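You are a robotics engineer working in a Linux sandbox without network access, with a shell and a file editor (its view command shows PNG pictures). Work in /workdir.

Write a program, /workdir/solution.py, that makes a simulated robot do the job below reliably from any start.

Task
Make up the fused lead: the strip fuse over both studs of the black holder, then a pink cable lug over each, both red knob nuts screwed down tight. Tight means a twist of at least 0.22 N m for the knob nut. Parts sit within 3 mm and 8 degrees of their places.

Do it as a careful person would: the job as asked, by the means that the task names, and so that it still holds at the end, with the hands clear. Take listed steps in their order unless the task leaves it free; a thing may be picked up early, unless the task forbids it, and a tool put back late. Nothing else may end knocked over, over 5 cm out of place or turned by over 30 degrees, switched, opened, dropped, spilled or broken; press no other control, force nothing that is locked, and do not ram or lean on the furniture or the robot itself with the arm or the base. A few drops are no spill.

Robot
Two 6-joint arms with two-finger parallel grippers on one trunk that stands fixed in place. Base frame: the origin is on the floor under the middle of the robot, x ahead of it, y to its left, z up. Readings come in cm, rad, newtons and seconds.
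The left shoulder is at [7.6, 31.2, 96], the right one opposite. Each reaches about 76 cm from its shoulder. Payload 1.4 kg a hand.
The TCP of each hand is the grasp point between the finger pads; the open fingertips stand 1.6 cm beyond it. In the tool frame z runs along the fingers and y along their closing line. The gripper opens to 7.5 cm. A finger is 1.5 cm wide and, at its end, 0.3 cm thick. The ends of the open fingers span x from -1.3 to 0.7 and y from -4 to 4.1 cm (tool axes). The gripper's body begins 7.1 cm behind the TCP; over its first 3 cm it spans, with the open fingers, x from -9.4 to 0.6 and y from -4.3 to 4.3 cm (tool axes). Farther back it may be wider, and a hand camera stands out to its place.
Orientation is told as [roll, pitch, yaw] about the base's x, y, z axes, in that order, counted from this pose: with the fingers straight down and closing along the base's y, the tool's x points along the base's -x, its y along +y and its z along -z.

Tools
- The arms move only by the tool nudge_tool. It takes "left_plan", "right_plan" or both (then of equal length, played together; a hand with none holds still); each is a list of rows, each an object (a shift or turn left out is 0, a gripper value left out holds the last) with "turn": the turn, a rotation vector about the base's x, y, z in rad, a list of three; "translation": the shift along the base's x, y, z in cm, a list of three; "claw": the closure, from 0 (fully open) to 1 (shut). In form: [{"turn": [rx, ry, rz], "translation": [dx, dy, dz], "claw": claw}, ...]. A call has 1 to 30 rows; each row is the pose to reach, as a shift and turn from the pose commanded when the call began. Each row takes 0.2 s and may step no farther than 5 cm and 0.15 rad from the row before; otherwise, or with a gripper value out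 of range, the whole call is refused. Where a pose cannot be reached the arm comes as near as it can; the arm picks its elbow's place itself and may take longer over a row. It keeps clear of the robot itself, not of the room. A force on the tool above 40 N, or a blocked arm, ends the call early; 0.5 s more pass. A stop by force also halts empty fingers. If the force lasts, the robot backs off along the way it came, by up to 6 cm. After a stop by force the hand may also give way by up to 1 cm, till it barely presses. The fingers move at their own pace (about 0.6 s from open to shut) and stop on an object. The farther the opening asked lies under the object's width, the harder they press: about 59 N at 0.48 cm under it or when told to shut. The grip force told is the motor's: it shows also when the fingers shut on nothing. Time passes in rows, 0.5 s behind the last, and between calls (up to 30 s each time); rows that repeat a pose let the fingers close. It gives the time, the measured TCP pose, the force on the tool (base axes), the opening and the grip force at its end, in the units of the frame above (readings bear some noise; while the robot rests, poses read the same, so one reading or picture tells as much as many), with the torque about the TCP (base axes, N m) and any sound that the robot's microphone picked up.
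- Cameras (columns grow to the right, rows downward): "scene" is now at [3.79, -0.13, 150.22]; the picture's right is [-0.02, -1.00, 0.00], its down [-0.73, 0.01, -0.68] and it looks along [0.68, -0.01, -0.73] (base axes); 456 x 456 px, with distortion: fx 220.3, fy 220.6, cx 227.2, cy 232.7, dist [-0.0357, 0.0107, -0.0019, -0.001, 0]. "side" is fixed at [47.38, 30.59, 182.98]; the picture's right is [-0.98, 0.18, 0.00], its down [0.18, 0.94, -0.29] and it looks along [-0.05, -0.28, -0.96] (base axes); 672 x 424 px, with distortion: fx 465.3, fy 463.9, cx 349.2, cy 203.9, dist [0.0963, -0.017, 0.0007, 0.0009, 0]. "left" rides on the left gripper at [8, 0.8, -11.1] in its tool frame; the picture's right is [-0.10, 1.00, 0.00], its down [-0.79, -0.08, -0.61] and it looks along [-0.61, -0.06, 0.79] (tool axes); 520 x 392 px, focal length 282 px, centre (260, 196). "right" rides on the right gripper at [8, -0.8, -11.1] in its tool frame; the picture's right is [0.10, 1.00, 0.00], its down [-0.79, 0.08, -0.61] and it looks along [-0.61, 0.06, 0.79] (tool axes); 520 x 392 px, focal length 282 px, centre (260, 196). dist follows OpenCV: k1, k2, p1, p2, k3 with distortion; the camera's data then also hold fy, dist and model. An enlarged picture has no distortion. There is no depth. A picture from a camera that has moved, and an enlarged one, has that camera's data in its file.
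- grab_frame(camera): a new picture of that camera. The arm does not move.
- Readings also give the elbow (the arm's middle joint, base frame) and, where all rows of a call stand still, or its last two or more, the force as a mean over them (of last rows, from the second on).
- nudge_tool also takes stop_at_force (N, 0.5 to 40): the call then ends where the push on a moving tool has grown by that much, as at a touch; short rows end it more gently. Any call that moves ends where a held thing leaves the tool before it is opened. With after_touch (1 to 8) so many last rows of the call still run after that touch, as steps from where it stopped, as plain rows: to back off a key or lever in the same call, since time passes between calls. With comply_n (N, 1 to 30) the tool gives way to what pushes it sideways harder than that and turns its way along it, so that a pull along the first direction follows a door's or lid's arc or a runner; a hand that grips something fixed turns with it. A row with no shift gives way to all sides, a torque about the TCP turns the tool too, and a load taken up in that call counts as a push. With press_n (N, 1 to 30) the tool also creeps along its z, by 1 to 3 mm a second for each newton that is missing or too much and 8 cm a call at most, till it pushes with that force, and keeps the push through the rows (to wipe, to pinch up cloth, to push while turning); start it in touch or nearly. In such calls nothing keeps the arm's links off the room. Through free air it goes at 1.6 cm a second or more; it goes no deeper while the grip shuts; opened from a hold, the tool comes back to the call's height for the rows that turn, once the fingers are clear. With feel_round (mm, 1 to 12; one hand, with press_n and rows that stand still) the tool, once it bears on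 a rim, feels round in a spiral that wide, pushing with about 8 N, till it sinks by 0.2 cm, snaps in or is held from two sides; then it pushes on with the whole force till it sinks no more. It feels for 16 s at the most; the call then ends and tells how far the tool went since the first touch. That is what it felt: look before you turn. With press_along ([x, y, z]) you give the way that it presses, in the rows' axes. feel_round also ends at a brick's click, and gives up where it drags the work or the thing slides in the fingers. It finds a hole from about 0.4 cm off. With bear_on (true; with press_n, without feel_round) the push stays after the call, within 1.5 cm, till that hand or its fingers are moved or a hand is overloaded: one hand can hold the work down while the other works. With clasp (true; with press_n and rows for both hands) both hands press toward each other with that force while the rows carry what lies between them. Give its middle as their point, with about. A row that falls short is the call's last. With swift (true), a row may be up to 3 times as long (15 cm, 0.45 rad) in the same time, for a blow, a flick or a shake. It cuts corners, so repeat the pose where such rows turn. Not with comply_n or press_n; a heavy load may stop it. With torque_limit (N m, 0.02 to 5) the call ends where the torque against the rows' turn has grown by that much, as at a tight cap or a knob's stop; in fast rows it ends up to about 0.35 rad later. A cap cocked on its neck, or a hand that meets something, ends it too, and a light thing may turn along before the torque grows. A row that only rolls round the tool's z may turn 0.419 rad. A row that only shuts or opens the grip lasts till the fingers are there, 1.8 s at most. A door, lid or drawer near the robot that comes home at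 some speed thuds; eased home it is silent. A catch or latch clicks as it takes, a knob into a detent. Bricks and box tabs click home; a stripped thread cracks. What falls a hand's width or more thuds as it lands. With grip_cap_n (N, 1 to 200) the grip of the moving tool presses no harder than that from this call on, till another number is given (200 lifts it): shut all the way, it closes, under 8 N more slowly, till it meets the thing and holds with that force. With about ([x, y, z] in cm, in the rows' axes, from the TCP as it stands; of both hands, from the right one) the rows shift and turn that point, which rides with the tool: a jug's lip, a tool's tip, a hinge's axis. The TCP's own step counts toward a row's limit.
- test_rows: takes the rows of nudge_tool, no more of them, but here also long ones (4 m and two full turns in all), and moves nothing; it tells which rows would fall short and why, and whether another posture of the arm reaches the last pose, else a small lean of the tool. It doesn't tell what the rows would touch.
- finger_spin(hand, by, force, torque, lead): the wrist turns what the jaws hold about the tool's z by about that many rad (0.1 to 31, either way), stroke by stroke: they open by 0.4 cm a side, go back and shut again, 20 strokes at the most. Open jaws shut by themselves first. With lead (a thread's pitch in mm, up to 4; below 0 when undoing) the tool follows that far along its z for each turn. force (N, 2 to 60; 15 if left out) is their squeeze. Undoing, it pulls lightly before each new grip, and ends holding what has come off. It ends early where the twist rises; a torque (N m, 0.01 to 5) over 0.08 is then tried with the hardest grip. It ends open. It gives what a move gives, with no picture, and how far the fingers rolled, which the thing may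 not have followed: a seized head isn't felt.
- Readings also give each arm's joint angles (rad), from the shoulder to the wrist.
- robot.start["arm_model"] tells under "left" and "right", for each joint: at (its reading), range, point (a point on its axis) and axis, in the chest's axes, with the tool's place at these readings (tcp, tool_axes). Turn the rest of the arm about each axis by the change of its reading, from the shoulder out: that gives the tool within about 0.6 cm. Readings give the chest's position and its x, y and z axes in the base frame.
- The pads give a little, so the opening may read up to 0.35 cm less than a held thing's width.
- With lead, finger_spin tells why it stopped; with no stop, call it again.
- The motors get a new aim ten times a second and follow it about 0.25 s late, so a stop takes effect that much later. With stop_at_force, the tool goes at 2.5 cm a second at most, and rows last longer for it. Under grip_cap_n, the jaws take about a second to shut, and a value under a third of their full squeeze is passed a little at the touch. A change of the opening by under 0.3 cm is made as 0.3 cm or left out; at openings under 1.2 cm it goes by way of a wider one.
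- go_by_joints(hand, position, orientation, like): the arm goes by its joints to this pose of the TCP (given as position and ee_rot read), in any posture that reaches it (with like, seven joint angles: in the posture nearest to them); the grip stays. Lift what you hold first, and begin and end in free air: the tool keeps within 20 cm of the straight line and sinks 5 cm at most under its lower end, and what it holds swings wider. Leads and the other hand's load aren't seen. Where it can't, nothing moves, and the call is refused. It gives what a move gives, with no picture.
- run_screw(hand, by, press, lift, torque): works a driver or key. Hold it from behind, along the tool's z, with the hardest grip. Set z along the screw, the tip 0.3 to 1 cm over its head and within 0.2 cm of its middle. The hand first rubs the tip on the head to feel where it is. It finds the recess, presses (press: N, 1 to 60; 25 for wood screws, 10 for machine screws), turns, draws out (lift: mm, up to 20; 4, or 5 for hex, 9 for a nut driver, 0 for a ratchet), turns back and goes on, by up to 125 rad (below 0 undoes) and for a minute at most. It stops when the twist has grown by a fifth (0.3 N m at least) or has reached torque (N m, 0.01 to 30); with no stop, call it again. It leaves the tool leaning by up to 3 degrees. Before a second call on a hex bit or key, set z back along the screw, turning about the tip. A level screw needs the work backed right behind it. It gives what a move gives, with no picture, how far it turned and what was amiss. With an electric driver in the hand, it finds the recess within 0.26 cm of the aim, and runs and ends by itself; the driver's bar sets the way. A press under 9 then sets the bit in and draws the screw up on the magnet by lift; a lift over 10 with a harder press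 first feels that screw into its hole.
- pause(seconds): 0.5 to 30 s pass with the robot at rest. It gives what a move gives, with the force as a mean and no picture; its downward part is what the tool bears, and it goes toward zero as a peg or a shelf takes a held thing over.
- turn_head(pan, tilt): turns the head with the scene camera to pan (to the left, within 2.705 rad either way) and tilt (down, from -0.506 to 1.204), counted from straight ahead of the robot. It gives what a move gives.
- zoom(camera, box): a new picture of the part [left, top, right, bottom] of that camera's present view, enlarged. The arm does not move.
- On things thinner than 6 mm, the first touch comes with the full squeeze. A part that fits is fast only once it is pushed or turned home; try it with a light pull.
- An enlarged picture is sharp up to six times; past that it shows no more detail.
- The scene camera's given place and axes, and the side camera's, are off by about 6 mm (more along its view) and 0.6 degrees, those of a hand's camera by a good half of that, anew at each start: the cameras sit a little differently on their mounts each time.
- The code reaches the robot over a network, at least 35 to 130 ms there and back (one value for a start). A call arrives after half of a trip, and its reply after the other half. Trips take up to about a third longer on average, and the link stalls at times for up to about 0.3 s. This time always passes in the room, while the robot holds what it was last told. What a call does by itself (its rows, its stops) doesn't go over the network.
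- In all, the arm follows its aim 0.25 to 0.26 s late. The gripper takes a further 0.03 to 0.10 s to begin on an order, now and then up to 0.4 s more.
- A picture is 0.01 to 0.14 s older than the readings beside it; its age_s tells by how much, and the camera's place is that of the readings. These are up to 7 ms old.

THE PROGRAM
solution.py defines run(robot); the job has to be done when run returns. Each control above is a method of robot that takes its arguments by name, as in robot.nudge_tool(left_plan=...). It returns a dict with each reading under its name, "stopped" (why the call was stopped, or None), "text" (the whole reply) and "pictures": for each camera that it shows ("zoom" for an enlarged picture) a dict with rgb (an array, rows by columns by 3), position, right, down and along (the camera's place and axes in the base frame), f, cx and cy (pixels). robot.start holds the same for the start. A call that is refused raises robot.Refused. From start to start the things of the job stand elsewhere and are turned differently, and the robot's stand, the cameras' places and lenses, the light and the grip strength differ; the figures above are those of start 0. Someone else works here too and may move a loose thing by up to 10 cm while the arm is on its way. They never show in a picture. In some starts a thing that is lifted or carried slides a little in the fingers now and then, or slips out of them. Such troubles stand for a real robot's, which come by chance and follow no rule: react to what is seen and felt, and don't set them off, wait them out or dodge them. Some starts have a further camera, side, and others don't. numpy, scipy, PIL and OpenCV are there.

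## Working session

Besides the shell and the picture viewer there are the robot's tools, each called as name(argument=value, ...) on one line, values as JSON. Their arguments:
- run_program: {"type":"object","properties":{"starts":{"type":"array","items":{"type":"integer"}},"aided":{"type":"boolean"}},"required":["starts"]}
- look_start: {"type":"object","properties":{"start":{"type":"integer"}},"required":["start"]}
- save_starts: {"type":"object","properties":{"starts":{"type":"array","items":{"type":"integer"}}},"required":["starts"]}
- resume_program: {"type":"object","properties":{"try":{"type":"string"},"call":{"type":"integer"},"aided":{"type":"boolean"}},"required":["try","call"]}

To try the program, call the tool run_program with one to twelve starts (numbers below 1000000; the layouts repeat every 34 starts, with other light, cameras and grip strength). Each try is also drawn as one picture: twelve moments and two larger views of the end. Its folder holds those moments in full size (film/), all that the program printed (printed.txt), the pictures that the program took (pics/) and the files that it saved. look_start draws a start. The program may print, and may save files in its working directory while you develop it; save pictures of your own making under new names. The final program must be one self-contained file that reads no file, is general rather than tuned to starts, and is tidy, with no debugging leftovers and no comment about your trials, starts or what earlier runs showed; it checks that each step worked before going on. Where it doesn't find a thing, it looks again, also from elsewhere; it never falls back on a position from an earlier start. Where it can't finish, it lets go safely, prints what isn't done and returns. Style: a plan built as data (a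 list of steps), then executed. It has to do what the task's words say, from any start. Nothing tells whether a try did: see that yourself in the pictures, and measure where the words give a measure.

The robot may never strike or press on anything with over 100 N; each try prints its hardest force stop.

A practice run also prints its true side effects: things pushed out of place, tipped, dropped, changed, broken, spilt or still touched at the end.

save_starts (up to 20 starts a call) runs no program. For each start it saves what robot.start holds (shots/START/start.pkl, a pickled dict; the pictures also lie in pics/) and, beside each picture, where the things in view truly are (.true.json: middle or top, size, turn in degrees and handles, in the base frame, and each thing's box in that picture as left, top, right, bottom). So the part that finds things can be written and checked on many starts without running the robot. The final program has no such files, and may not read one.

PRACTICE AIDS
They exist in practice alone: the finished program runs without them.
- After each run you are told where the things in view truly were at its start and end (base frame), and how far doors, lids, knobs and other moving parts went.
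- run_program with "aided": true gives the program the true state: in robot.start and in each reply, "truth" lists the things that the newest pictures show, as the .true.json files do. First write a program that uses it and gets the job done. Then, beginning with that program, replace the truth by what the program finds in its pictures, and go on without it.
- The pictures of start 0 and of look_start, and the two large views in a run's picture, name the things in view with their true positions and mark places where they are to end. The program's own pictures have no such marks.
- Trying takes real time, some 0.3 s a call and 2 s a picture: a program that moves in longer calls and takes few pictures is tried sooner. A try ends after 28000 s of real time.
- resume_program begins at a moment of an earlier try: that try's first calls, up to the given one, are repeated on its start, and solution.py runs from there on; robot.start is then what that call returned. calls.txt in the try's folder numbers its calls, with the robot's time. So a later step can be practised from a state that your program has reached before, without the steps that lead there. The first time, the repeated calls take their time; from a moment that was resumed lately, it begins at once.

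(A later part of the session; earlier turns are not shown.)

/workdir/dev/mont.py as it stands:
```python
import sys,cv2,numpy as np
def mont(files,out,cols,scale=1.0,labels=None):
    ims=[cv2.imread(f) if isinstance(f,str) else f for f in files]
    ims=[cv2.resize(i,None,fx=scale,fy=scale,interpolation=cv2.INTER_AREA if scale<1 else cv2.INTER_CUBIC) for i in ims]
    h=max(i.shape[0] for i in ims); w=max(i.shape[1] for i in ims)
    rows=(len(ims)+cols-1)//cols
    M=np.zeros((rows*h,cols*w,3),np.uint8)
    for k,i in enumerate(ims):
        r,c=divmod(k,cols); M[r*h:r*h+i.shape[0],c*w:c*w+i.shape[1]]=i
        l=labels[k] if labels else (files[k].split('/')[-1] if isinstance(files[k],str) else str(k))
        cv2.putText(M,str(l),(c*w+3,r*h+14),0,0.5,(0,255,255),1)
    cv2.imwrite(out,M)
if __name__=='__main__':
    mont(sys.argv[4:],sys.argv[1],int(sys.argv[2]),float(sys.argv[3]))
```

```bash
cd /workdir && head -17 runs/019_start58/printed.txt | cut -c1-170; python3 dev/mont.py dev/m1.png 2 1 runs/019_start58/d*_cable.jpg; ls runs/019_start58/film | head -30
```

```text
calls 127
room 0.49618149332003125
cable gap 0.71
    [('crim', [42.4, 6.9, 83.1], 96.0, 2)]
    [('crim', [42.4, 6.9, 83.1], 96.0, 1), ('knob', [42.5, 5.1, 84.1], 70.0, 0)]
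[-0.01 -0.   -0.22] [-0.07 -0.05 -0.49]
    [('crim', [42.4, 6.9, 83.1], 96.0, 2), ('knob', [42.5, 5.1, 84.1], 10.0, 0)]
0 [-0.11 -0.19 -0.38] 0.15 2.67 22.0 None    [('crim', [42.4, 6.9, 83.1], 96.0, 1), ('knob', [42.5, 5.1, 84.1], -50.0, 0)]
3 [ 0.06 -0.07  0.06] 0.09 2.73 21.3 None    [('crim', [42.4, 6.9, 83.1], 96.0, 1), ('knob', [42.5, 5.1, 84.0], 137.0, 0)]
6 [ 0.02  0.04 -0.03] 0.1 2.73 21.4 None    [('crim', [42.4, 6.9, 83.1], 96.0, 0), ('knob', [42.5, 5.1, 84.0], -42.0, 0)]
9 [-0.15 -0.02 -0.04] 0.1 2.73 21.9 None    [('crim', [42.4, 6.9, 83.0], 96.0, 0), ('knob', [42.5, 5.1, 83.9], 139.0, 0)]
12 [ 0.05 -0.01 -0.  ] 0.12 2.73 21.8 None    [('crim', [42.4, 6.9, 83.0], 96.0, 0), ('knob', [42.5, 5.1, 83.8], -41.0, 0)]
15 [0.14 0.1  0.11] 0.11 2.73 22.6 None    [('crim', [42.4, 6.9, 82.9], 96.0, 1), ('knob', [42.5, 5.1, 83.8], 139.0, 0)]
18 [0.16 0.03 0.08] 0.11 2.73 21.5 None    [('crim', [42.4, 6.9, 82.9], 96.0, 1), ('knob', [42.5, 5.1, 83.7], -40.0, 0)]
21 [0.04 0.13 0.05] 0.09 2.75 21.3 None    [('crim', [42.4, 6.9, 82.8], 96.0, 2), ('knob', [42.5, 5.1, 83.7], 141.0, 0)]
24 [ 0.02 -0.13  0.01] 0.12 2.75 20.7 None    [('crim', [42.4, 6.9, 82.8], 96.0, 2), ('knob', [42.5, 5.1, 83.6], -39.0, 0)]
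27 [-0.03  0.06  0.01] 0.09 2.75 21.5 None    [('crim', [42.4, 6.9, 82.7], 96.0, 2), ('knob', [42.5, 5.1, 83.5], 141.0, 0)]
00_0s.png
01_23s.png
02_59s.png
03_83s.png
04_123s.png
05_155s.png
06_220s.png
07_275s.png
08_387s.png
09_481s.png
10_626s.png
11_681s.png
```

View /workdir/runs/019_start58/film.png

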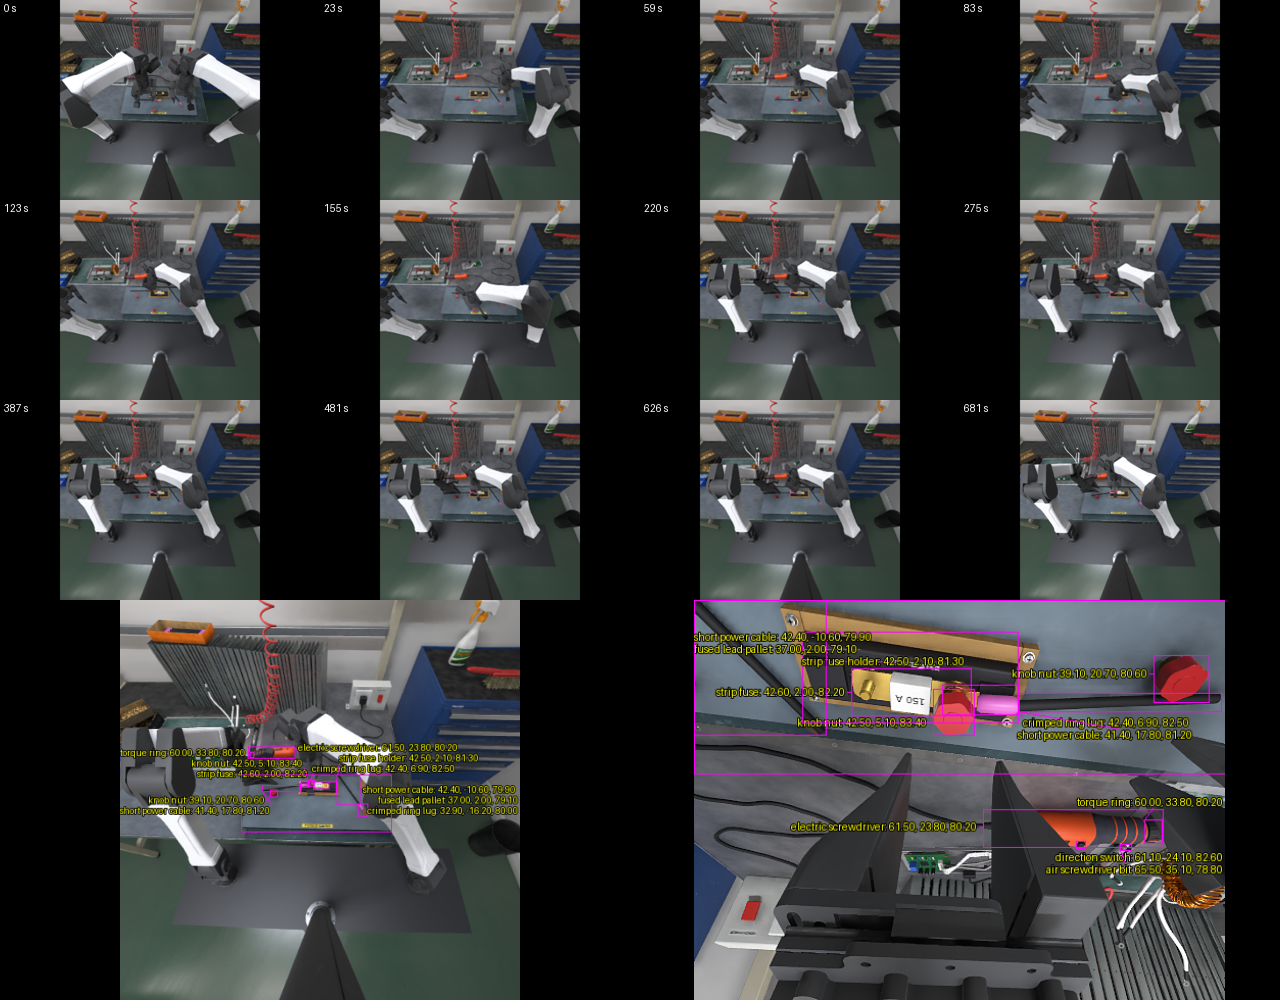

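```bash
cd /workdir && cat mk.sh && wc -l src/*.py dev/*.py
```

```text
#!/bin/sh
# usage: mk.sh [dev files...]  -> solution.py
cd /workdir; cat src/[0-8]*.py "$@" > solution.py
   13 src/00_head.py
   82 src/10_geometry.py
  100 src/20_shapes.py
   96 src/25_parts.py
  121 src/30_vision.py
  187 src/40_arm.py
   95 dev/base.py
   15 dev/c1.py
   22 dev/c2.py
   49 dev/c3.py
    9 dev/c4.py
   15 dev/c5.py
   40 dev/dbg.py
   25 dev/e1.py
   26 dev/e2.py
   37 dev/e3.py
   28 dev/e4.py
   28 dev/e5.py
   19 dev/kin0.py
   12 dev/lay.py
   15 dev/lay2.py
   14 dev/mont.py
   83 dev/shapes_p.py
   18 dev/t1.py
   13 dev/t2.py
   19 dev/t3.py
   13 dev/vlib.py
   62 dev/x1.py
   24 dev/x2.py
   10 dev/x3.py
   26 dev/x4.py
   36 dev/x5.py
   25 dev/x6.py
   36 dev/x7.py
 1413 total
```

```bash
cd /workdir && cat src/00_head.py src/10_geometry.py src/20_shapes.py src/25_parts.py
```

```text
"""Makes up the fused lead: strip fuse, two cable lugs, two knob nuts.

Lengths are in cm, angles in rad; poses are 4 x 4 matrices in the base frame.
"""
import itertools
import math
from dataclasses import dataclass, field

import cv2
import numpy as np
from scipy.spatial import ConvexHull
from scipy.spatial.transform import Rotation

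# ---------------------------------------------------------------- geometry

X, Y, Z = np.eye(3)
DEG = math.pi / 180


def unit(v):
    v = np.asarray(v, float)
    return v / np.maximum(np.linalg.norm(v, axis=-1, keepdims=True), 1e-12)


def norm(v):
    return float(np.linalg.norm(v))


def wrap(angle, period=2 * math.pi):
    return (angle + period / 2) % period - period / 2


def angle_between(a, b):
    return math.acos(max(-1.0, min(1.0, float(unit(a) @ unit(b)))))


def rot(vector):
    """Rotation matrix of a rotation vector."""
    return cv2.Rodrigues(np.asarray(vector, float))[0]


def rotvec(R):
    return Rotation.from_matrix(R[:3, :3]).as_rotvec()


def pose(R=None, t=(0, 0, 0)):
    T = np.eye(4)
    if R is not None:
        T[:3, :3] = R
    T[:3, 3] = t
    return T


def shift(t):
    return pose(None, t)


def turn(vector, about=(0, 0, 0)):
    """The motion that turns by a rotation vector about a point."""
    R = rot(vector)
    return pose(R, np.asarray(about) - R @ about)


def inv(T):
    return pose(T[:3, :3].T, -T[:3, :3].T @ T[:3, 3])


def apply(T, points):
    return np.asarray(points, float) @ T[:3, :3].T + T[:3, 3]


def blend(A, B, share):
    """The pose so far along the straight way from A to B."""
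    w = rotvec(B[:3, :3] @ A[:3, :3].T)
    return pose(rot(w * share) @ A[:3, :3], A[:3, 3] + (B[:3, 3] - A[:3, 3]) * share)


def gap_between(A, B):
    """Distance and angle between two poses."""
    return norm(A[:3, 3] - B[:3, 3]), norm(rotvec(A[:3, :3] @ B[:3, :3].T))


def heading(v):
    return math.atan2(v[1], v[0])


def tilt_of(T):
    return angle_between(T[:3, 2], Z)


def swing(a, b):
    """The shortest rotation vector that takes direction a to b."""
    return unit(np.cross(a, b)) * angle_between(a, b)


# ---------------------------------------------------------------- shapes

ANY, RED, PINK, WARM, DARK, LIGHT = range(6)    # what tells a surface from its background


class Block:
    """A convex solid that hides what is behind it, with holes along its z."""

    def __init__(self, points, holes=(), inset=0.03):
        self.points = np.asarray(points, float).reshape(-1, 3)
        planes = ConvexHull(self.points).equations
        self.planes = planes[np.unique(planes.round(4), axis=0, return_index=True)[1]]
        self.holes, self.inset = holes, inset

    def hides(self, points, eye):
        normals, offsets = self.planes[:, :3], self.planes[:, 3] + self.inset
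        rays = eye - points
        height, rate = points @ normals.T + offsets, rays @ normals.T
        t = -height / np.where(np.abs(rate) < 1e-9, 1e-9, rate)
        enter = np.where(rate < 0, t, 0).max(1).clip(0)
        leave = np.where(rate >= 0, t, 1).min(1).clip(None, 1)
        hidden = enter < leave
        for x, y, radius in self.holes:
            through = [np.hypot(*(points[:, :2] + rays[:, :2] * s[:, None] - (x, y)).T) < radius + self.inset
                       for s in (enter, leave)]
            hidden &= ~(through[0] & through[1])
        return hidden


class Shape:
    """The edges of a thing, as samples with the normals of the two faces that meet there."""

    def __init__(self):
        self.samples = np.zeros((0, 15))
        self.blocks = []

    def edges(self, rings, cue=ANY, hole=False, creases=True, step=0.2, skip=()):
        """Adds the surface that joins the rings; skip names rings whose edges do not show."""
        rings = np.asarray(rings, float)
        ahead = np.roll(rings, -1, 1)
        side = unit(np.cross(ahead[1:] - rings[:-1], rings[1:] - ahead[:-1]))
        if np.sum(side[0] * (rings[0] - rings[0].mean(0))) * (-1 if hole else 1) < 0:
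            side = -side
        cap = np.broadcast_to(unit(np.cross(rings[0], ahead[0]).sum(0)), rings[:1].shape)
        cap = cap * np.sign(cap[0, 0] @ (rings[-1].mean(0) - rings[0].mean(0)))
        faces = np.concatenate([-cap, side, cap])
        shown = [i for i in range(len(rings)) if i not in skip]
        lines = np.concatenate([
            np.concatenate([rings, ahead, faces[:-1], faces[1:]], -1)[shown].reshape(-1, 12),
            np.concatenate([rings[:-1], rings[1:], np.roll(side, 1, 1), side], -1).reshape(-1, 12)])
        rows = []
        for a, b, n1, n2 in lines.reshape(-1, 4, 3):
            count = max(1, round(norm(b - a) / step))
            crease = creases and n1 @ n2 < 0.6
            rows += [[*(a + (b - a) * (i + 0.5) / count), *((b - a) / count), *n1, *n2, crease, cue, hole]
                     for i in range(count)]
        self.samples = np.concatenate([self.samples, rows])
        return self

    def block(self, points, holes=(), inset=0.03):
        self.blocks.append(Block(points, holes, inset))
        return self

    def solid(self, rings, cue=ANY, holes=(), **how):
        return self.edges(rings, cue, **how).block(rings, holes)

    def hides(self, T, points, eye):
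        back = inv(T)
        points, eye = apply(back, points), apply(back, eye)
        hidden = np.zeros(len(points), bool)
        for block in self.blocks:
            hidden |= block.hides(points, eye)
        return hidden


def circle(radius, x=0.0, y=0.0, n=32):
    a = np.arange(n) * 2 * math.pi / n
    return np.c_[x + radius * np.cos(a), y + radius * np.sin(a)]


def rectangle(x0, x1, y0, y1, corner=0.0):
    if not corner:
        return np.array([(x1, y1), (x0, y1), (x0, y0), (x1, y0)], float)
    middles = rectangle(x0 + corner, x1 - corner, y0 + corner, y1 - corner)
    return np.array([m + corner * np.array([math.cos(a), math.sin(a)]) for k, m in enumerate(middles)
                     for a in (k + np.linspace(0, 1, 5)) * math.pi / 2])


def at_height(outline, z):
    return np.c_[outline, np.full(len(outline), z)]


def prism(outline, z0, z1):
    return np.array([at_height(outline, z0), at_height(outline, z1)])


def lathe(profile, x=0.0, y=0.0, n=32):
    return np.array([at_height(circle(r, x, y, n), z) for r, z in profile])


# ---------------------------------------------------------------- the things of the job

STUD_Y, STUD_RADIUS, STUD_TOP, PAD_TOP = 3.05, 0.386, 3.87, 2.25
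FRAME = (3.41, 8.54, 0.77)           # half widths and height of the wooden frame round the holder
HOLE_RADIUS = 0.46
FUSE_TAB, FUSE_BODY = 0.136, (1.15, 1.39, -0.115, 1.17)
LUG_RING, LUG_TAB = 1.0, 0.25
SLEEVE_RADIUS, SLEEVE_SPAN, SLEEVE_Z = 0.66, (1.61, 4.57), 0.64
CABLE_RADIUS, CABLE_LENGTH = 0.46, 16.5
KNOB_RADIUS, KNOB_LOBE, KNOB_SPAN, BUSH_RADIUS = 1.31, 0.066, (1.16, 2.4), 0.787


def holder_shape():
    """Origin on the pallet between the studs, y along the holder."""
    shape = Shape()
    shape.solid(prism(rectangle(-FRAME[0], FRAME[0], -FRAME[1], FRAME[1]), 0, FRAME[2]), WARM, step=0.4)
    shape.edges(prism(rectangle(-2.22, 2.22, -7.3, 7.3), 0, FRAME[2]), hole=True, step=0.4, skip=(0,))
    body = [at_height(rectangle(d - 2.25, 2.25 - d, d - 7.3, 7.3 - d), z)
            for d, z in ((0, 0), (0, 1.4), (0.225, 1.925), (0.75, 2.15))]
    shape.solid(body, DARK, creases=False, step=0.4)
    stud = [(STUD_RADIUS, PAD_TOP), (STUD_RADIUS, STUD_TOP - 0.14), (STUD_RADIUS - 0.14, STUD_TOP)]
    for side in (-1, 1):
        shape.solid(lathe([(1.094, 2.15), (1.094, PAD_TOP)], 0, side * STUD_Y), WARM, creases=False)
        shape.solid(lathe(stud, 0, side * STUD_Y, 24), WARM, creases=False, skip=(0,))
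        shape.solid(prism(rectangle(-1.3, 1.3, *sorted([side * 4.73, side * 7.25])), 2.15, 2.44),
                    DARK, creases=False, step=0.4, skip=(0,))
    return shape


def fuse_shape():
    """Origin in the middle of the strip's underside, y along the strip."""
    shape, holes = Shape(), [(0, side * STUD_Y, HOLE_RADIUS) for side in (-1, 1)]
    shape.solid(prism(rectangle(-1.09, 1.09, -4.2, 4.2, 0.53), 0, FUSE_TAB), WARM, holes, creases=False)
    for x, y, radius in holes:
        shape.edges(prism(circle(radius, x, y, 24), 0, FUSE_TAB), WARM, hole=True, creases=False)
    wide, long, low, high = FUSE_BODY
    body = [at_height(rectangle(d - wide, wide - d, d - long, long - d), z)
            for d, z in ((0, low), (0, high - 0.1), (0.1, high))]
    return shape.solid(body, LIGHT, creases=False)


def along_lug(profile, n=32):
    return lathe(profile, n=n)[..., [2, 0, 1]] + SLEEVE_Z * Z


def lug_shape():
    """Origin in the middle of the ring's underside, x toward the cable."""
    shape, (start, end), neck = Shape(), SLEEVE_SPAN, 0.65
    opening = math.asin(neck / LUG_RING)
    arc = np.linspace(opening, 2 * math.pi - opening, 28)
    outline = np.r_[LUG_RING * np.c_[np.cos(arc), np.sin(arc)], [(start + 0.1, -neck), (start + 0.1, neck)]]
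    shape.edges(prism(outline, 0, LUG_TAB), WARM, creases=False)
    shape.edges(prism(circle(HOLE_RADIUS, n=24), 0, LUG_TAB), WARM, hole=True, creases=False)
    shape.block(prism(circle(LUG_RING), 0, LUG_TAB), [(0, 0, HOLE_RADIUS)])
    shape.block(prism(rectangle(0.6, start + 0.1, -neck, neck), 0, LUG_TAB))
    sleeve = [(0.5, start), (SLEEVE_RADIUS, start + 0.36), (SLEEVE_RADIUS, end - 0.36), (0.5, end)]
    shape.solid(along_lug(sleeve), PINK, creases=False)
    return shape.block(along_lug([(CABLE_RADIUS, end), (CABLE_RADIUS, end + 6)], 12))


def nut_shape():
    """Origin in the middle of the bush's underside, x toward a lobe of the knob."""
    shape, (low, high) = Shape(), KNOB_SPAN
    outline = circle(1, n=60) * (KNOB_RADIUS + KNOB_LOBE * np.cos(np.arange(60) * math.pi / 5))[:, None]
    shape.edges(prism(outline, low, high), RED).block(prism(outline[::10] * 0.98, low, high))
    shape.solid(lathe([(BUSH_RADIUS - 0.06, 0), (BUSH_RADIUS, 0.06), (BUSH_RADIUS, low)]),
                WARM, creases=False, skip=(2,))
    shape.edges(prism(circle(0.425, n=24), 0, low), hole=True, skip=(1,))
    return shape.edges(prism(circle(0.625, n=24), high - 0.3, high), hole=True, skip=(0,))


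FINGER_FRONT, FINGER_TIP = 0.56, 1.64
FINGER_SECTIONS = (    # z, back edge, inner face, outer face
    (FINGER_TIP, -0.5, 0, 0.277), (0.4, -1.69, 0, 0.5), (-1.09, -2.99, 0.08, 0.766),
    (-3.0, -5.09, 0.276, 1.566), (-4.9, -9.0, 0.6, 2.4))


def finger_rings(side, gap):
    return [at_height(rectangle(back, FINGER_FRONT, *sorted(side * (gap / 2 + np.array(faces)))), z)
            for z, back, *faces in FINGER_SECTIONS]


def fingers_shape(gap):
    """Both fingers in the tool frame; only their ends give edges."""
    shape = Shape()
    for side in (-1, 1):
        rings = finger_rings(side, gap)
        shape.edges(rings[:4], DARK, creases=False, step=0.25, skip=(1, 2, 3))
        for pair in zip(rings, rings[1:]):
            shape.block(pair)
    return shape.block(prism(rectangle(-9.4, FINGER_FRONT, -5.5, 5.5), -10, -7.1))


HOLDER, FUSE, LUG, NUT = holder_shape(), fuse_shape(), lug_shape(), nut_shape()
```

```bash
cd /workdir && cat src/30_vision.py src/40_arm.py
```

```text
# ---------------------------------------------------------------- fitting shapes to pictures

class View:
    """A picture without distortion, and the pose of its camera."""

    def __init__(self, picture, camera):
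        self.camera, self.eye = camera, camera[:3, 3]
        self.f, self.middle = picture["f"], np.array([picture["cx"], picture["cy"]]) - 0.5
        self.rgb = np.asarray(picture["rgb"], np.uint8)
        self.size = np.array(self.rgb.shape[1::-1])
        smooth = cv2.GaussianBlur(self.rgb.astype(np.float32) / 255, (0, 0), 0.8)
        self.lab = cv2.cvtColor(smooth, cv2.COLOR_RGB2Lab)
        self.cover = []    # (shape, pose) of what may hide other things

    def project(self, points):
        local = (np.asarray(points, float) - self.eye) @ self.camera[:3, :3]
        return self.middle + self.f * local[..., :2] / np.maximum(local[..., 2:], 0.1)

    def ray(self, pixels):
        flat = (np.asarray(pixels, float) - self.middle) / self.f
        return unit(np.concatenate([flat, np.ones_like(flat[..., :1])], -1) @ self.camera[:3, :3].T)

    def on_level(self, pixels, z):
        ray = self.ray(pixels)
        return self.eye + ray * ((z - self.eye[2]) / np.minimum(ray[..., 2:], -0.02))

    def scale(self, point):
        """Pixels for each cm at a point."""
        return self.f / max(1.0, (point - self.eye) @ self.camera[:3, 2])

    def inside(self, pixels, border=3):
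        return np.all((pixels > border) & (pixels < self.size - border), -1)

    def colours(self, pixels):
        pixels = pixels.astype(np.float32).reshape(len(pixels), -1, 2)
        return cv2.remap(self.lab, pixels, None, cv2.INTER_LINEAR, borderMode=cv2.BORDER_REPLICATE)


# The change of L, a and b on going from the background into a surface.
CUES = np.array([(0, 0, 0), (0, 0.9, 0.4), (0, 0.9, -0.4), (0, 0.2, 1.0), (-0.7, 0, 0), (0.7, 0, 0)])


def contour(shape, T, view):
    """The samples that show: indices, points, pixels, outward normals, lengths in pixels, cues."""
    s = shape.samples
    sight = apply(inv(T), view.eye) - s[:, :3]
    first, second = np.sum(sight * s[:, 6:9], 1) > 0, np.sum(sight * s[:, 9:12], 1) > 0
    rim = first != second
    index = np.flatnonzero(rim | (first & second & (s[:, 12] > 0)))
    points = apply(T, s[index, :3])
    shown = view.inside(view.project(points))
    for other, where in [(shape, T)] + view.cover:
        shown[shown] = ~other.hides(where, points[shown], view.eye)
    index, points = index[shown], points[shown]
    s, pixels = s[index], view.project(points)
    along = view.project(points + s[:, 3:6] @ T[:3, :3].T) - pixels
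    normals = unit(along) @ np.array([[0, 1], [-1, 0]])
    out = view.project(points + 0.01 * (s[:, 6:9] + s[:, 9:12]) @ T[:3, :3].T) - pixels
    normals *= np.where(np.sum(out * normals, 1) < 0, -1, 1)[:, None]
    cues = np.where(rim[index], s[:, 13], ANY).astype(int)
    return index, points, pixels, normals, np.linalg.norm(along, axis=1), cues


def find_edges(view, pixels, normals, cues, spread):
    """For each sample the offset of the likeliest edge along its normal, and the trust in it."""
    step = max(0.5, spread / 4)
    offsets = np.arange(-12, 13) * step
    lab = view.colours(pixels[:, None] + offsets[None, :, None] * normals[:, None])
    change = (lab[:, :-2] - lab[:, 2:]) / min(1.0, step) ** 0.7
    any_change = np.linalg.norm(change * (0.6, 1, 1), axis=2)
    cued = np.sum(change * CUES[cues][:, None], 2).clip(0)
    trust_any = np.array([0.7, 0.15, 0.15, 0.6, 0.4, 0.6])[cues][:, None]
    strength = np.maximum(any_change * trust_any, cued)
    mid, before, after = strength[:, 1:-1], strength[:, :-2], strength[:, 2:]
    peak = (mid > before) & (mid >= after)
    where = offsets[2:-2] + step * np.where(peak, 0.5 * (after - before) / (2 * mid - before - after + 1e-6), 0)
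    score = peak * mid ** 2 / (mid ** 2 + 16) * (mid / (mid + 15) + 0.5) / 1.2 * np.exp(-0.5 * (where / spread) ** 2)
    best = score.argmax(1)[:, None]
    return np.take_along_axis(where, best, 1)[:, 0], np.take_along_axis(score, best, 1)[:, 0]


@dataclass
class Fit:
    pose: np.ndarray
    match: float    # the share of the visible outline that lies on edges of the picture
    shown: float    # the length of the visible outline, cm


def fit_shape(shape, start, views, reach=0.4, play=(1, 1, 1, 0.3, 0.3, 0.3), prior=None):
    """Moves a shape till its edges lie on those of the pictures.

    reach is how far off the start may be; play says how far the shape is likely to be
    shifted along and turned about the base's axes from the prior pose.
    """
    T, prior = start.copy(), start if prior is None else prior
    stiffness = 1 / np.square(play)
    spreads = [reach]
    while spreads[-1] * max(v.scale(T[:3, 3]) for v in views) > 1.5:
        spreads.append(spreads[-1] * 0.78)
    for spread in spreads + spreads[-1:] * 3:
        away = np.r_[T[:3, 3] - prior[:3, 3], rotvec(T[:3, :3] @ prior[:3, :3].T)]
        H, g, matched, shown = np.diag(stiffness), -stiffness * away, 0.0, 1e-6
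        for view in views:
            _, points, pixels, normals, lengths, cues = contour(shape, T, view)
            if len(points) < 4:
                continue
            scale = view.scale(T[:3, 3])
            sigma = max(1.5, spread * scale)
            offsets, trust = find_edges(view, pixels, normals, cues, sigma)
            local = (points - view.eye) @ view.camera[:3, :3]
            push = np.c_[normals, -np.sum(normals * local[:, :2], 1) / local[:, 2]] * view.f / local[:, 2:]
            push = push @ view.camera[:3, :3].T
            J = np.c_[push, np.cross(points - T[:3, 3], push)]
            weight = trust * lengths / (3 * sigma ** 2)
            H, g = H + (J.T * weight) @ J, g + (J.T * weight) @ offsets
            matched, shown = matched + trust @ lengths / scale, shown + lengths.sum() / scale
        step = np.linalg.solve(H, g)
        T = shift(step[:3]) @ turn(step[3:], T[:3, 3]) @ T
    return Fit(T, matched / shown, shown)


# ---------------------------------------------------------------- the arms

DOWN = np.diag([-1.0, 1.0, -1.0])        # the tool's axes at roll = pitch = yaw = 0
BASES = {"left": np.array([6.0, 30.0, 96.0]), "right": np.array([6.0, -30.0, 96.0])}
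SHOULDER, UPPER_ARM, FOREARM, WRIST = 2.0, 26.4, math.hypot(24.5, 6.0), 7.4
ELBOW_BEND = math.atan2(6.0, 24.5)
TCP_FROM_WRIST = np.array([4.4, 0.0, 16.63])
JOINT_LOW = np.array([-2.58, -1.536, ELBOW_BEND + 0.15, -1.536, -1.536, -2.059])
JOINT_HIGH = np.array([2.58, 2.059, 3.054, 1.536, 1.536, 2.059])
FRICTION = np.array([0.0065, 0.025, 0.015, 0.015, 0.012, 0.012])    # how far each joint trails its command
FULL_GAP = 7.5


def forward(hand, q):
    """The tool pose at these joint angles: base, shoulder, elbow and the wrist's pitch, lean and roll."""
    base, shoulder, elbow, pitch, lean, roll = q
    links = np.array([shoulder, shoulder + elbow - ELBOW_BEND, shoulder + elbow + pitch])
    lengths = np.array([UPPER_ARM, FOREARM, WRIST])
    wrist = rot(base * Z) @ (SHOULDER + lengths @ np.sin(links), 0, lengths @ np.cos(links))
    R = rot(base * Z) @ rot((links[2] - math.pi) * Y) @ rot(lean * X) @ rot(roll * Z) @ DOWN
    return pose(R, BASES[hand] + wrist + R @ TCP_FROM_WRIST)


def joints(hand, T):
    """The joint angles for one tool pose or many; beyond its reach the arm comes out stretched."""
    R = T[..., :3, :3]
    wrist = T[..., :3, 3] - R @ TCP_FROM_WRIST - BASES[hand]
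    base = np.arctan2(wrist[..., 1], wrist[..., 0])
    c, s, M = np.cos(base)[..., None], np.sin(base)[..., None], R @ DOWN
    out, across = c * M[..., 0, :] + s * M[..., 1, :], c * M[..., 1, :] - s * M[..., 0, :]
    slope = np.arctan2(out[..., 2], M[..., 2, 2])
    r = np.hypot(wrist[..., 0], wrist[..., 1]) - SHOULDER + WRIST * np.sin(slope)
    z = wrist[..., 2] + WRIST * np.cos(slope)
    fold = np.clip((r * r + z * z - UPPER_ARM ** 2 - FOREARM ** 2) / (2 * UPPER_ARM * FOREARM), -1, 1)
    bend = np.arccos(fold)
    shoulder = np.arctan2(r, z) - np.arctan2(FOREARM * np.sin(bend), UPPER_ARM + FOREARM * fold)
    elbow = bend + ELBOW_BEND
    return np.stack([base, shoulder, elbow, slope + math.pi - shoulder - elbow,
                     np.arcsin(np.clip(-across[..., 2], -1, 1)), np.arctan2(across[..., 0], across[..., 1])], -1)


def room(q):
    """How far the joints are from their nearest limit."""
    return np.minimum(q - JOINT_LOW, JOINT_HIGH - q).min(-1)


def claw_for(gap):
    return float(np.clip(1 - gap / FULL_GAP, 0, 1))


def camera_pose(picture):
    u, _, vt = np.linalg.svd(np.c_[picture["right"], picture["down"], picture["along"]])
    return pose(u @ vt, picture["position"])


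class Trouble(Exception):
    """A step did not go as it should."""


class Link:
    """The robot, and the latest readings of its arms."""

    def __init__(self, robot):
        self.robot, self.latest = robot, robot.start

    def call(self, control, **arguments):
        reply = getattr(self.robot, control)(**arguments)
        if "left_position" in reply:
            self.latest = reply
        return reply


class Arm:
    """One arm. Goals are true poses; readings and commands differ from them by slant and offset."""

    def __init__(self, link, hand):
        self.link, self.hand = link, hand
        self.slant, self.offset = np.zeros(3), np.zeros(3)
        self.aim = self.reading
        self.picture = link.robot.start["pictures"][hand]
        self.mount = inv(self.reading) @ camera_pose(self.picture)
        self.lag = np.zeros(6)

    def sensor(self, name):
        return np.array(self.link.latest[f"{self.hand}_{name}"], float)

    @property
    def reading(self):
        return pose(Rotation.from_euler("xyz", self.sensor("ee_rot")).as_matrix() @ DOWN, self.sensor("position"))

    @property
    def gap(self):
        return float(self.sensor("finger_gap"))

    @property
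    def tool(self):
        reading = self.reading
        return pose(rot(self.slant) @ reading[:3, :3], reading[:3, 3] + self.offset)

    def joints_for(self, goal):
        read = goal.copy()
        read[..., :3, :3] = rot(-self.slant) @ goal[..., :3, :3]
        read[..., :3, 3] -= self.offset
        return joints(self.hand, read)

    def correct(self, tool):
        """Takes this for the true pose of the tool at the present reading."""
        self.slant = rotvec(tool[:3, :3] @ self.reading[:3, :3].T)
        self.offset = tool[:3, 3] - self.reading[:3, 3]

    def play(self, path, gap=None, **options):
        """Commands one set of joint angles after the other, a row each."""
        aims = [forward(self.hand, np.clip(q, JOINT_LOW + 0.01, JOINT_HIGH - 0.01)) for q in path]
        for first in range(0, len(aims), 30):
            batch = aims[first:first + 30]
            rows = [{"translation": (T[:3, 3] - self.aim[:3, 3]).tolist(),
                     "turn": rotvec(T[:3, :3] @ self.aim[:3, :3].T).tolist(),
                     **({} if gap is None else {"claw": claw_for(gap)})} for T in batch]
            reply = self.link.call("nudge_tool", **{f"{self.hand}_plan": rows}, **options)
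            self.aim = batch[-1]
            short = [key for key in reply if "out of reach" in key]
            if reply["stopped"] or short:
                self.aim = self.reading
                raise Trouble(f"the {self.hand} arm was stopped: {reply['stopped'] or short[0]}")

    def between(self, first, last, step, angle):
        """Joint angles from first to last, so that the tool steps no farther than step and angle."""
        for count in itertools.count(max(1, int(np.abs(last - first).max() / (2 * angle)))):
            path = np.linspace(first, last, count + 1)
            poses = [forward(self.hand, q) for q in path]
            if np.all(np.array([gap_between(*pair) for pair in zip(poses, poses[1:])]) < (step, angle)):
                return list(path[1:])

    def through(self, stations, step=3.5, angle=0.13, rest=1, **options):
        path = [joints(self.hand, self.aim)]
        for q in stations:
            path += self.between(path[-1], q, step, angle)
        self.play(path[1:] + path[-1:] * rest, **options)

    def move(self, goal, **options):
        self.through([self.joints_for(goal)], **options)

    def slide(self, motion, step=0.5, **options):
        """Applies a motion, given in true coordinates, to the commanded pose along a straight way."""
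        start = pose(rot(self.slant) @ self.aim[:3, :3], self.aim[:3, 3] + self.offset)
        end = motion @ start
        count = 1 + int(gap_between(start, end)[0] / 2)
        self.through([self.joints_for(blend(start, end, (i + 1) / count)) for i in range(count)], step, **options)

    def settle(self, goal, way=-Z, tolerance=0.08, tries=3):
        """Arrives at a pose along a way, every joint from a known side, so that friction repeats."""
        wanted = self.joints_for(goal)
        run_up = self.joints_for(shift(-1.8 * way) @ goal) - wanted
        sides = np.where(np.abs(run_up) > FRICTION, -np.sign(run_up), -1)
        run_up = -sides * np.maximum(np.abs(run_up), 2.5 * FRICTION)
        for _ in range(tries):
            command = wanted + sides * FRICTION + self.lag
            self.through([command + run_up], rest=2)
            self.play(list(np.linspace(command + run_up, command, 7)[1:]) + [command] * 2)
            self.lag = self.lag + 0.8 * np.clip(wanted - joints(self.hand, self.reading), -0.03, 0.03)
            miss = self.tool[:3, 3] - goal[:3, 3]
            if norm(miss - 0.7 * way * (miss @ way)) < tolerance:
                break

    def set_gap(self, gap, rows=5, **options):
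        self.play([joints(self.hand, self.aim)] * rows, gap, **options)

    def look(self, point=None, radius=None):
        """A picture of the hand's camera, enlarged round a point if one is given."""
        camera = self.tool @ self.mount
        if point is None:
            view = View(self.link.call("grab_frame", camera=self.hand)["pictures"][self.hand], camera)
        else:
            box = box_round(View(self.picture, camera), point, radius)
            view = View(self.link.call("zoom", camera=self.hand, box=box)["pictures"]["zoom"], camera)
        view.cover.append((fingers_shape(self.gap), self.tool))
        return view


def box_round(view, point, radius):
    """The part of a picture, in the picture's proportions, that shows a ball round a point."""
    half = view.size / view.size.min() * radius * view.scale(point)
    half = np.clip(half, view.size / 12, view.size / 2)
    middle = np.clip(view.project(point), half, view.size - half)
    return [int(round(v)) for v in (*(middle - half), *(middle + half))]
```

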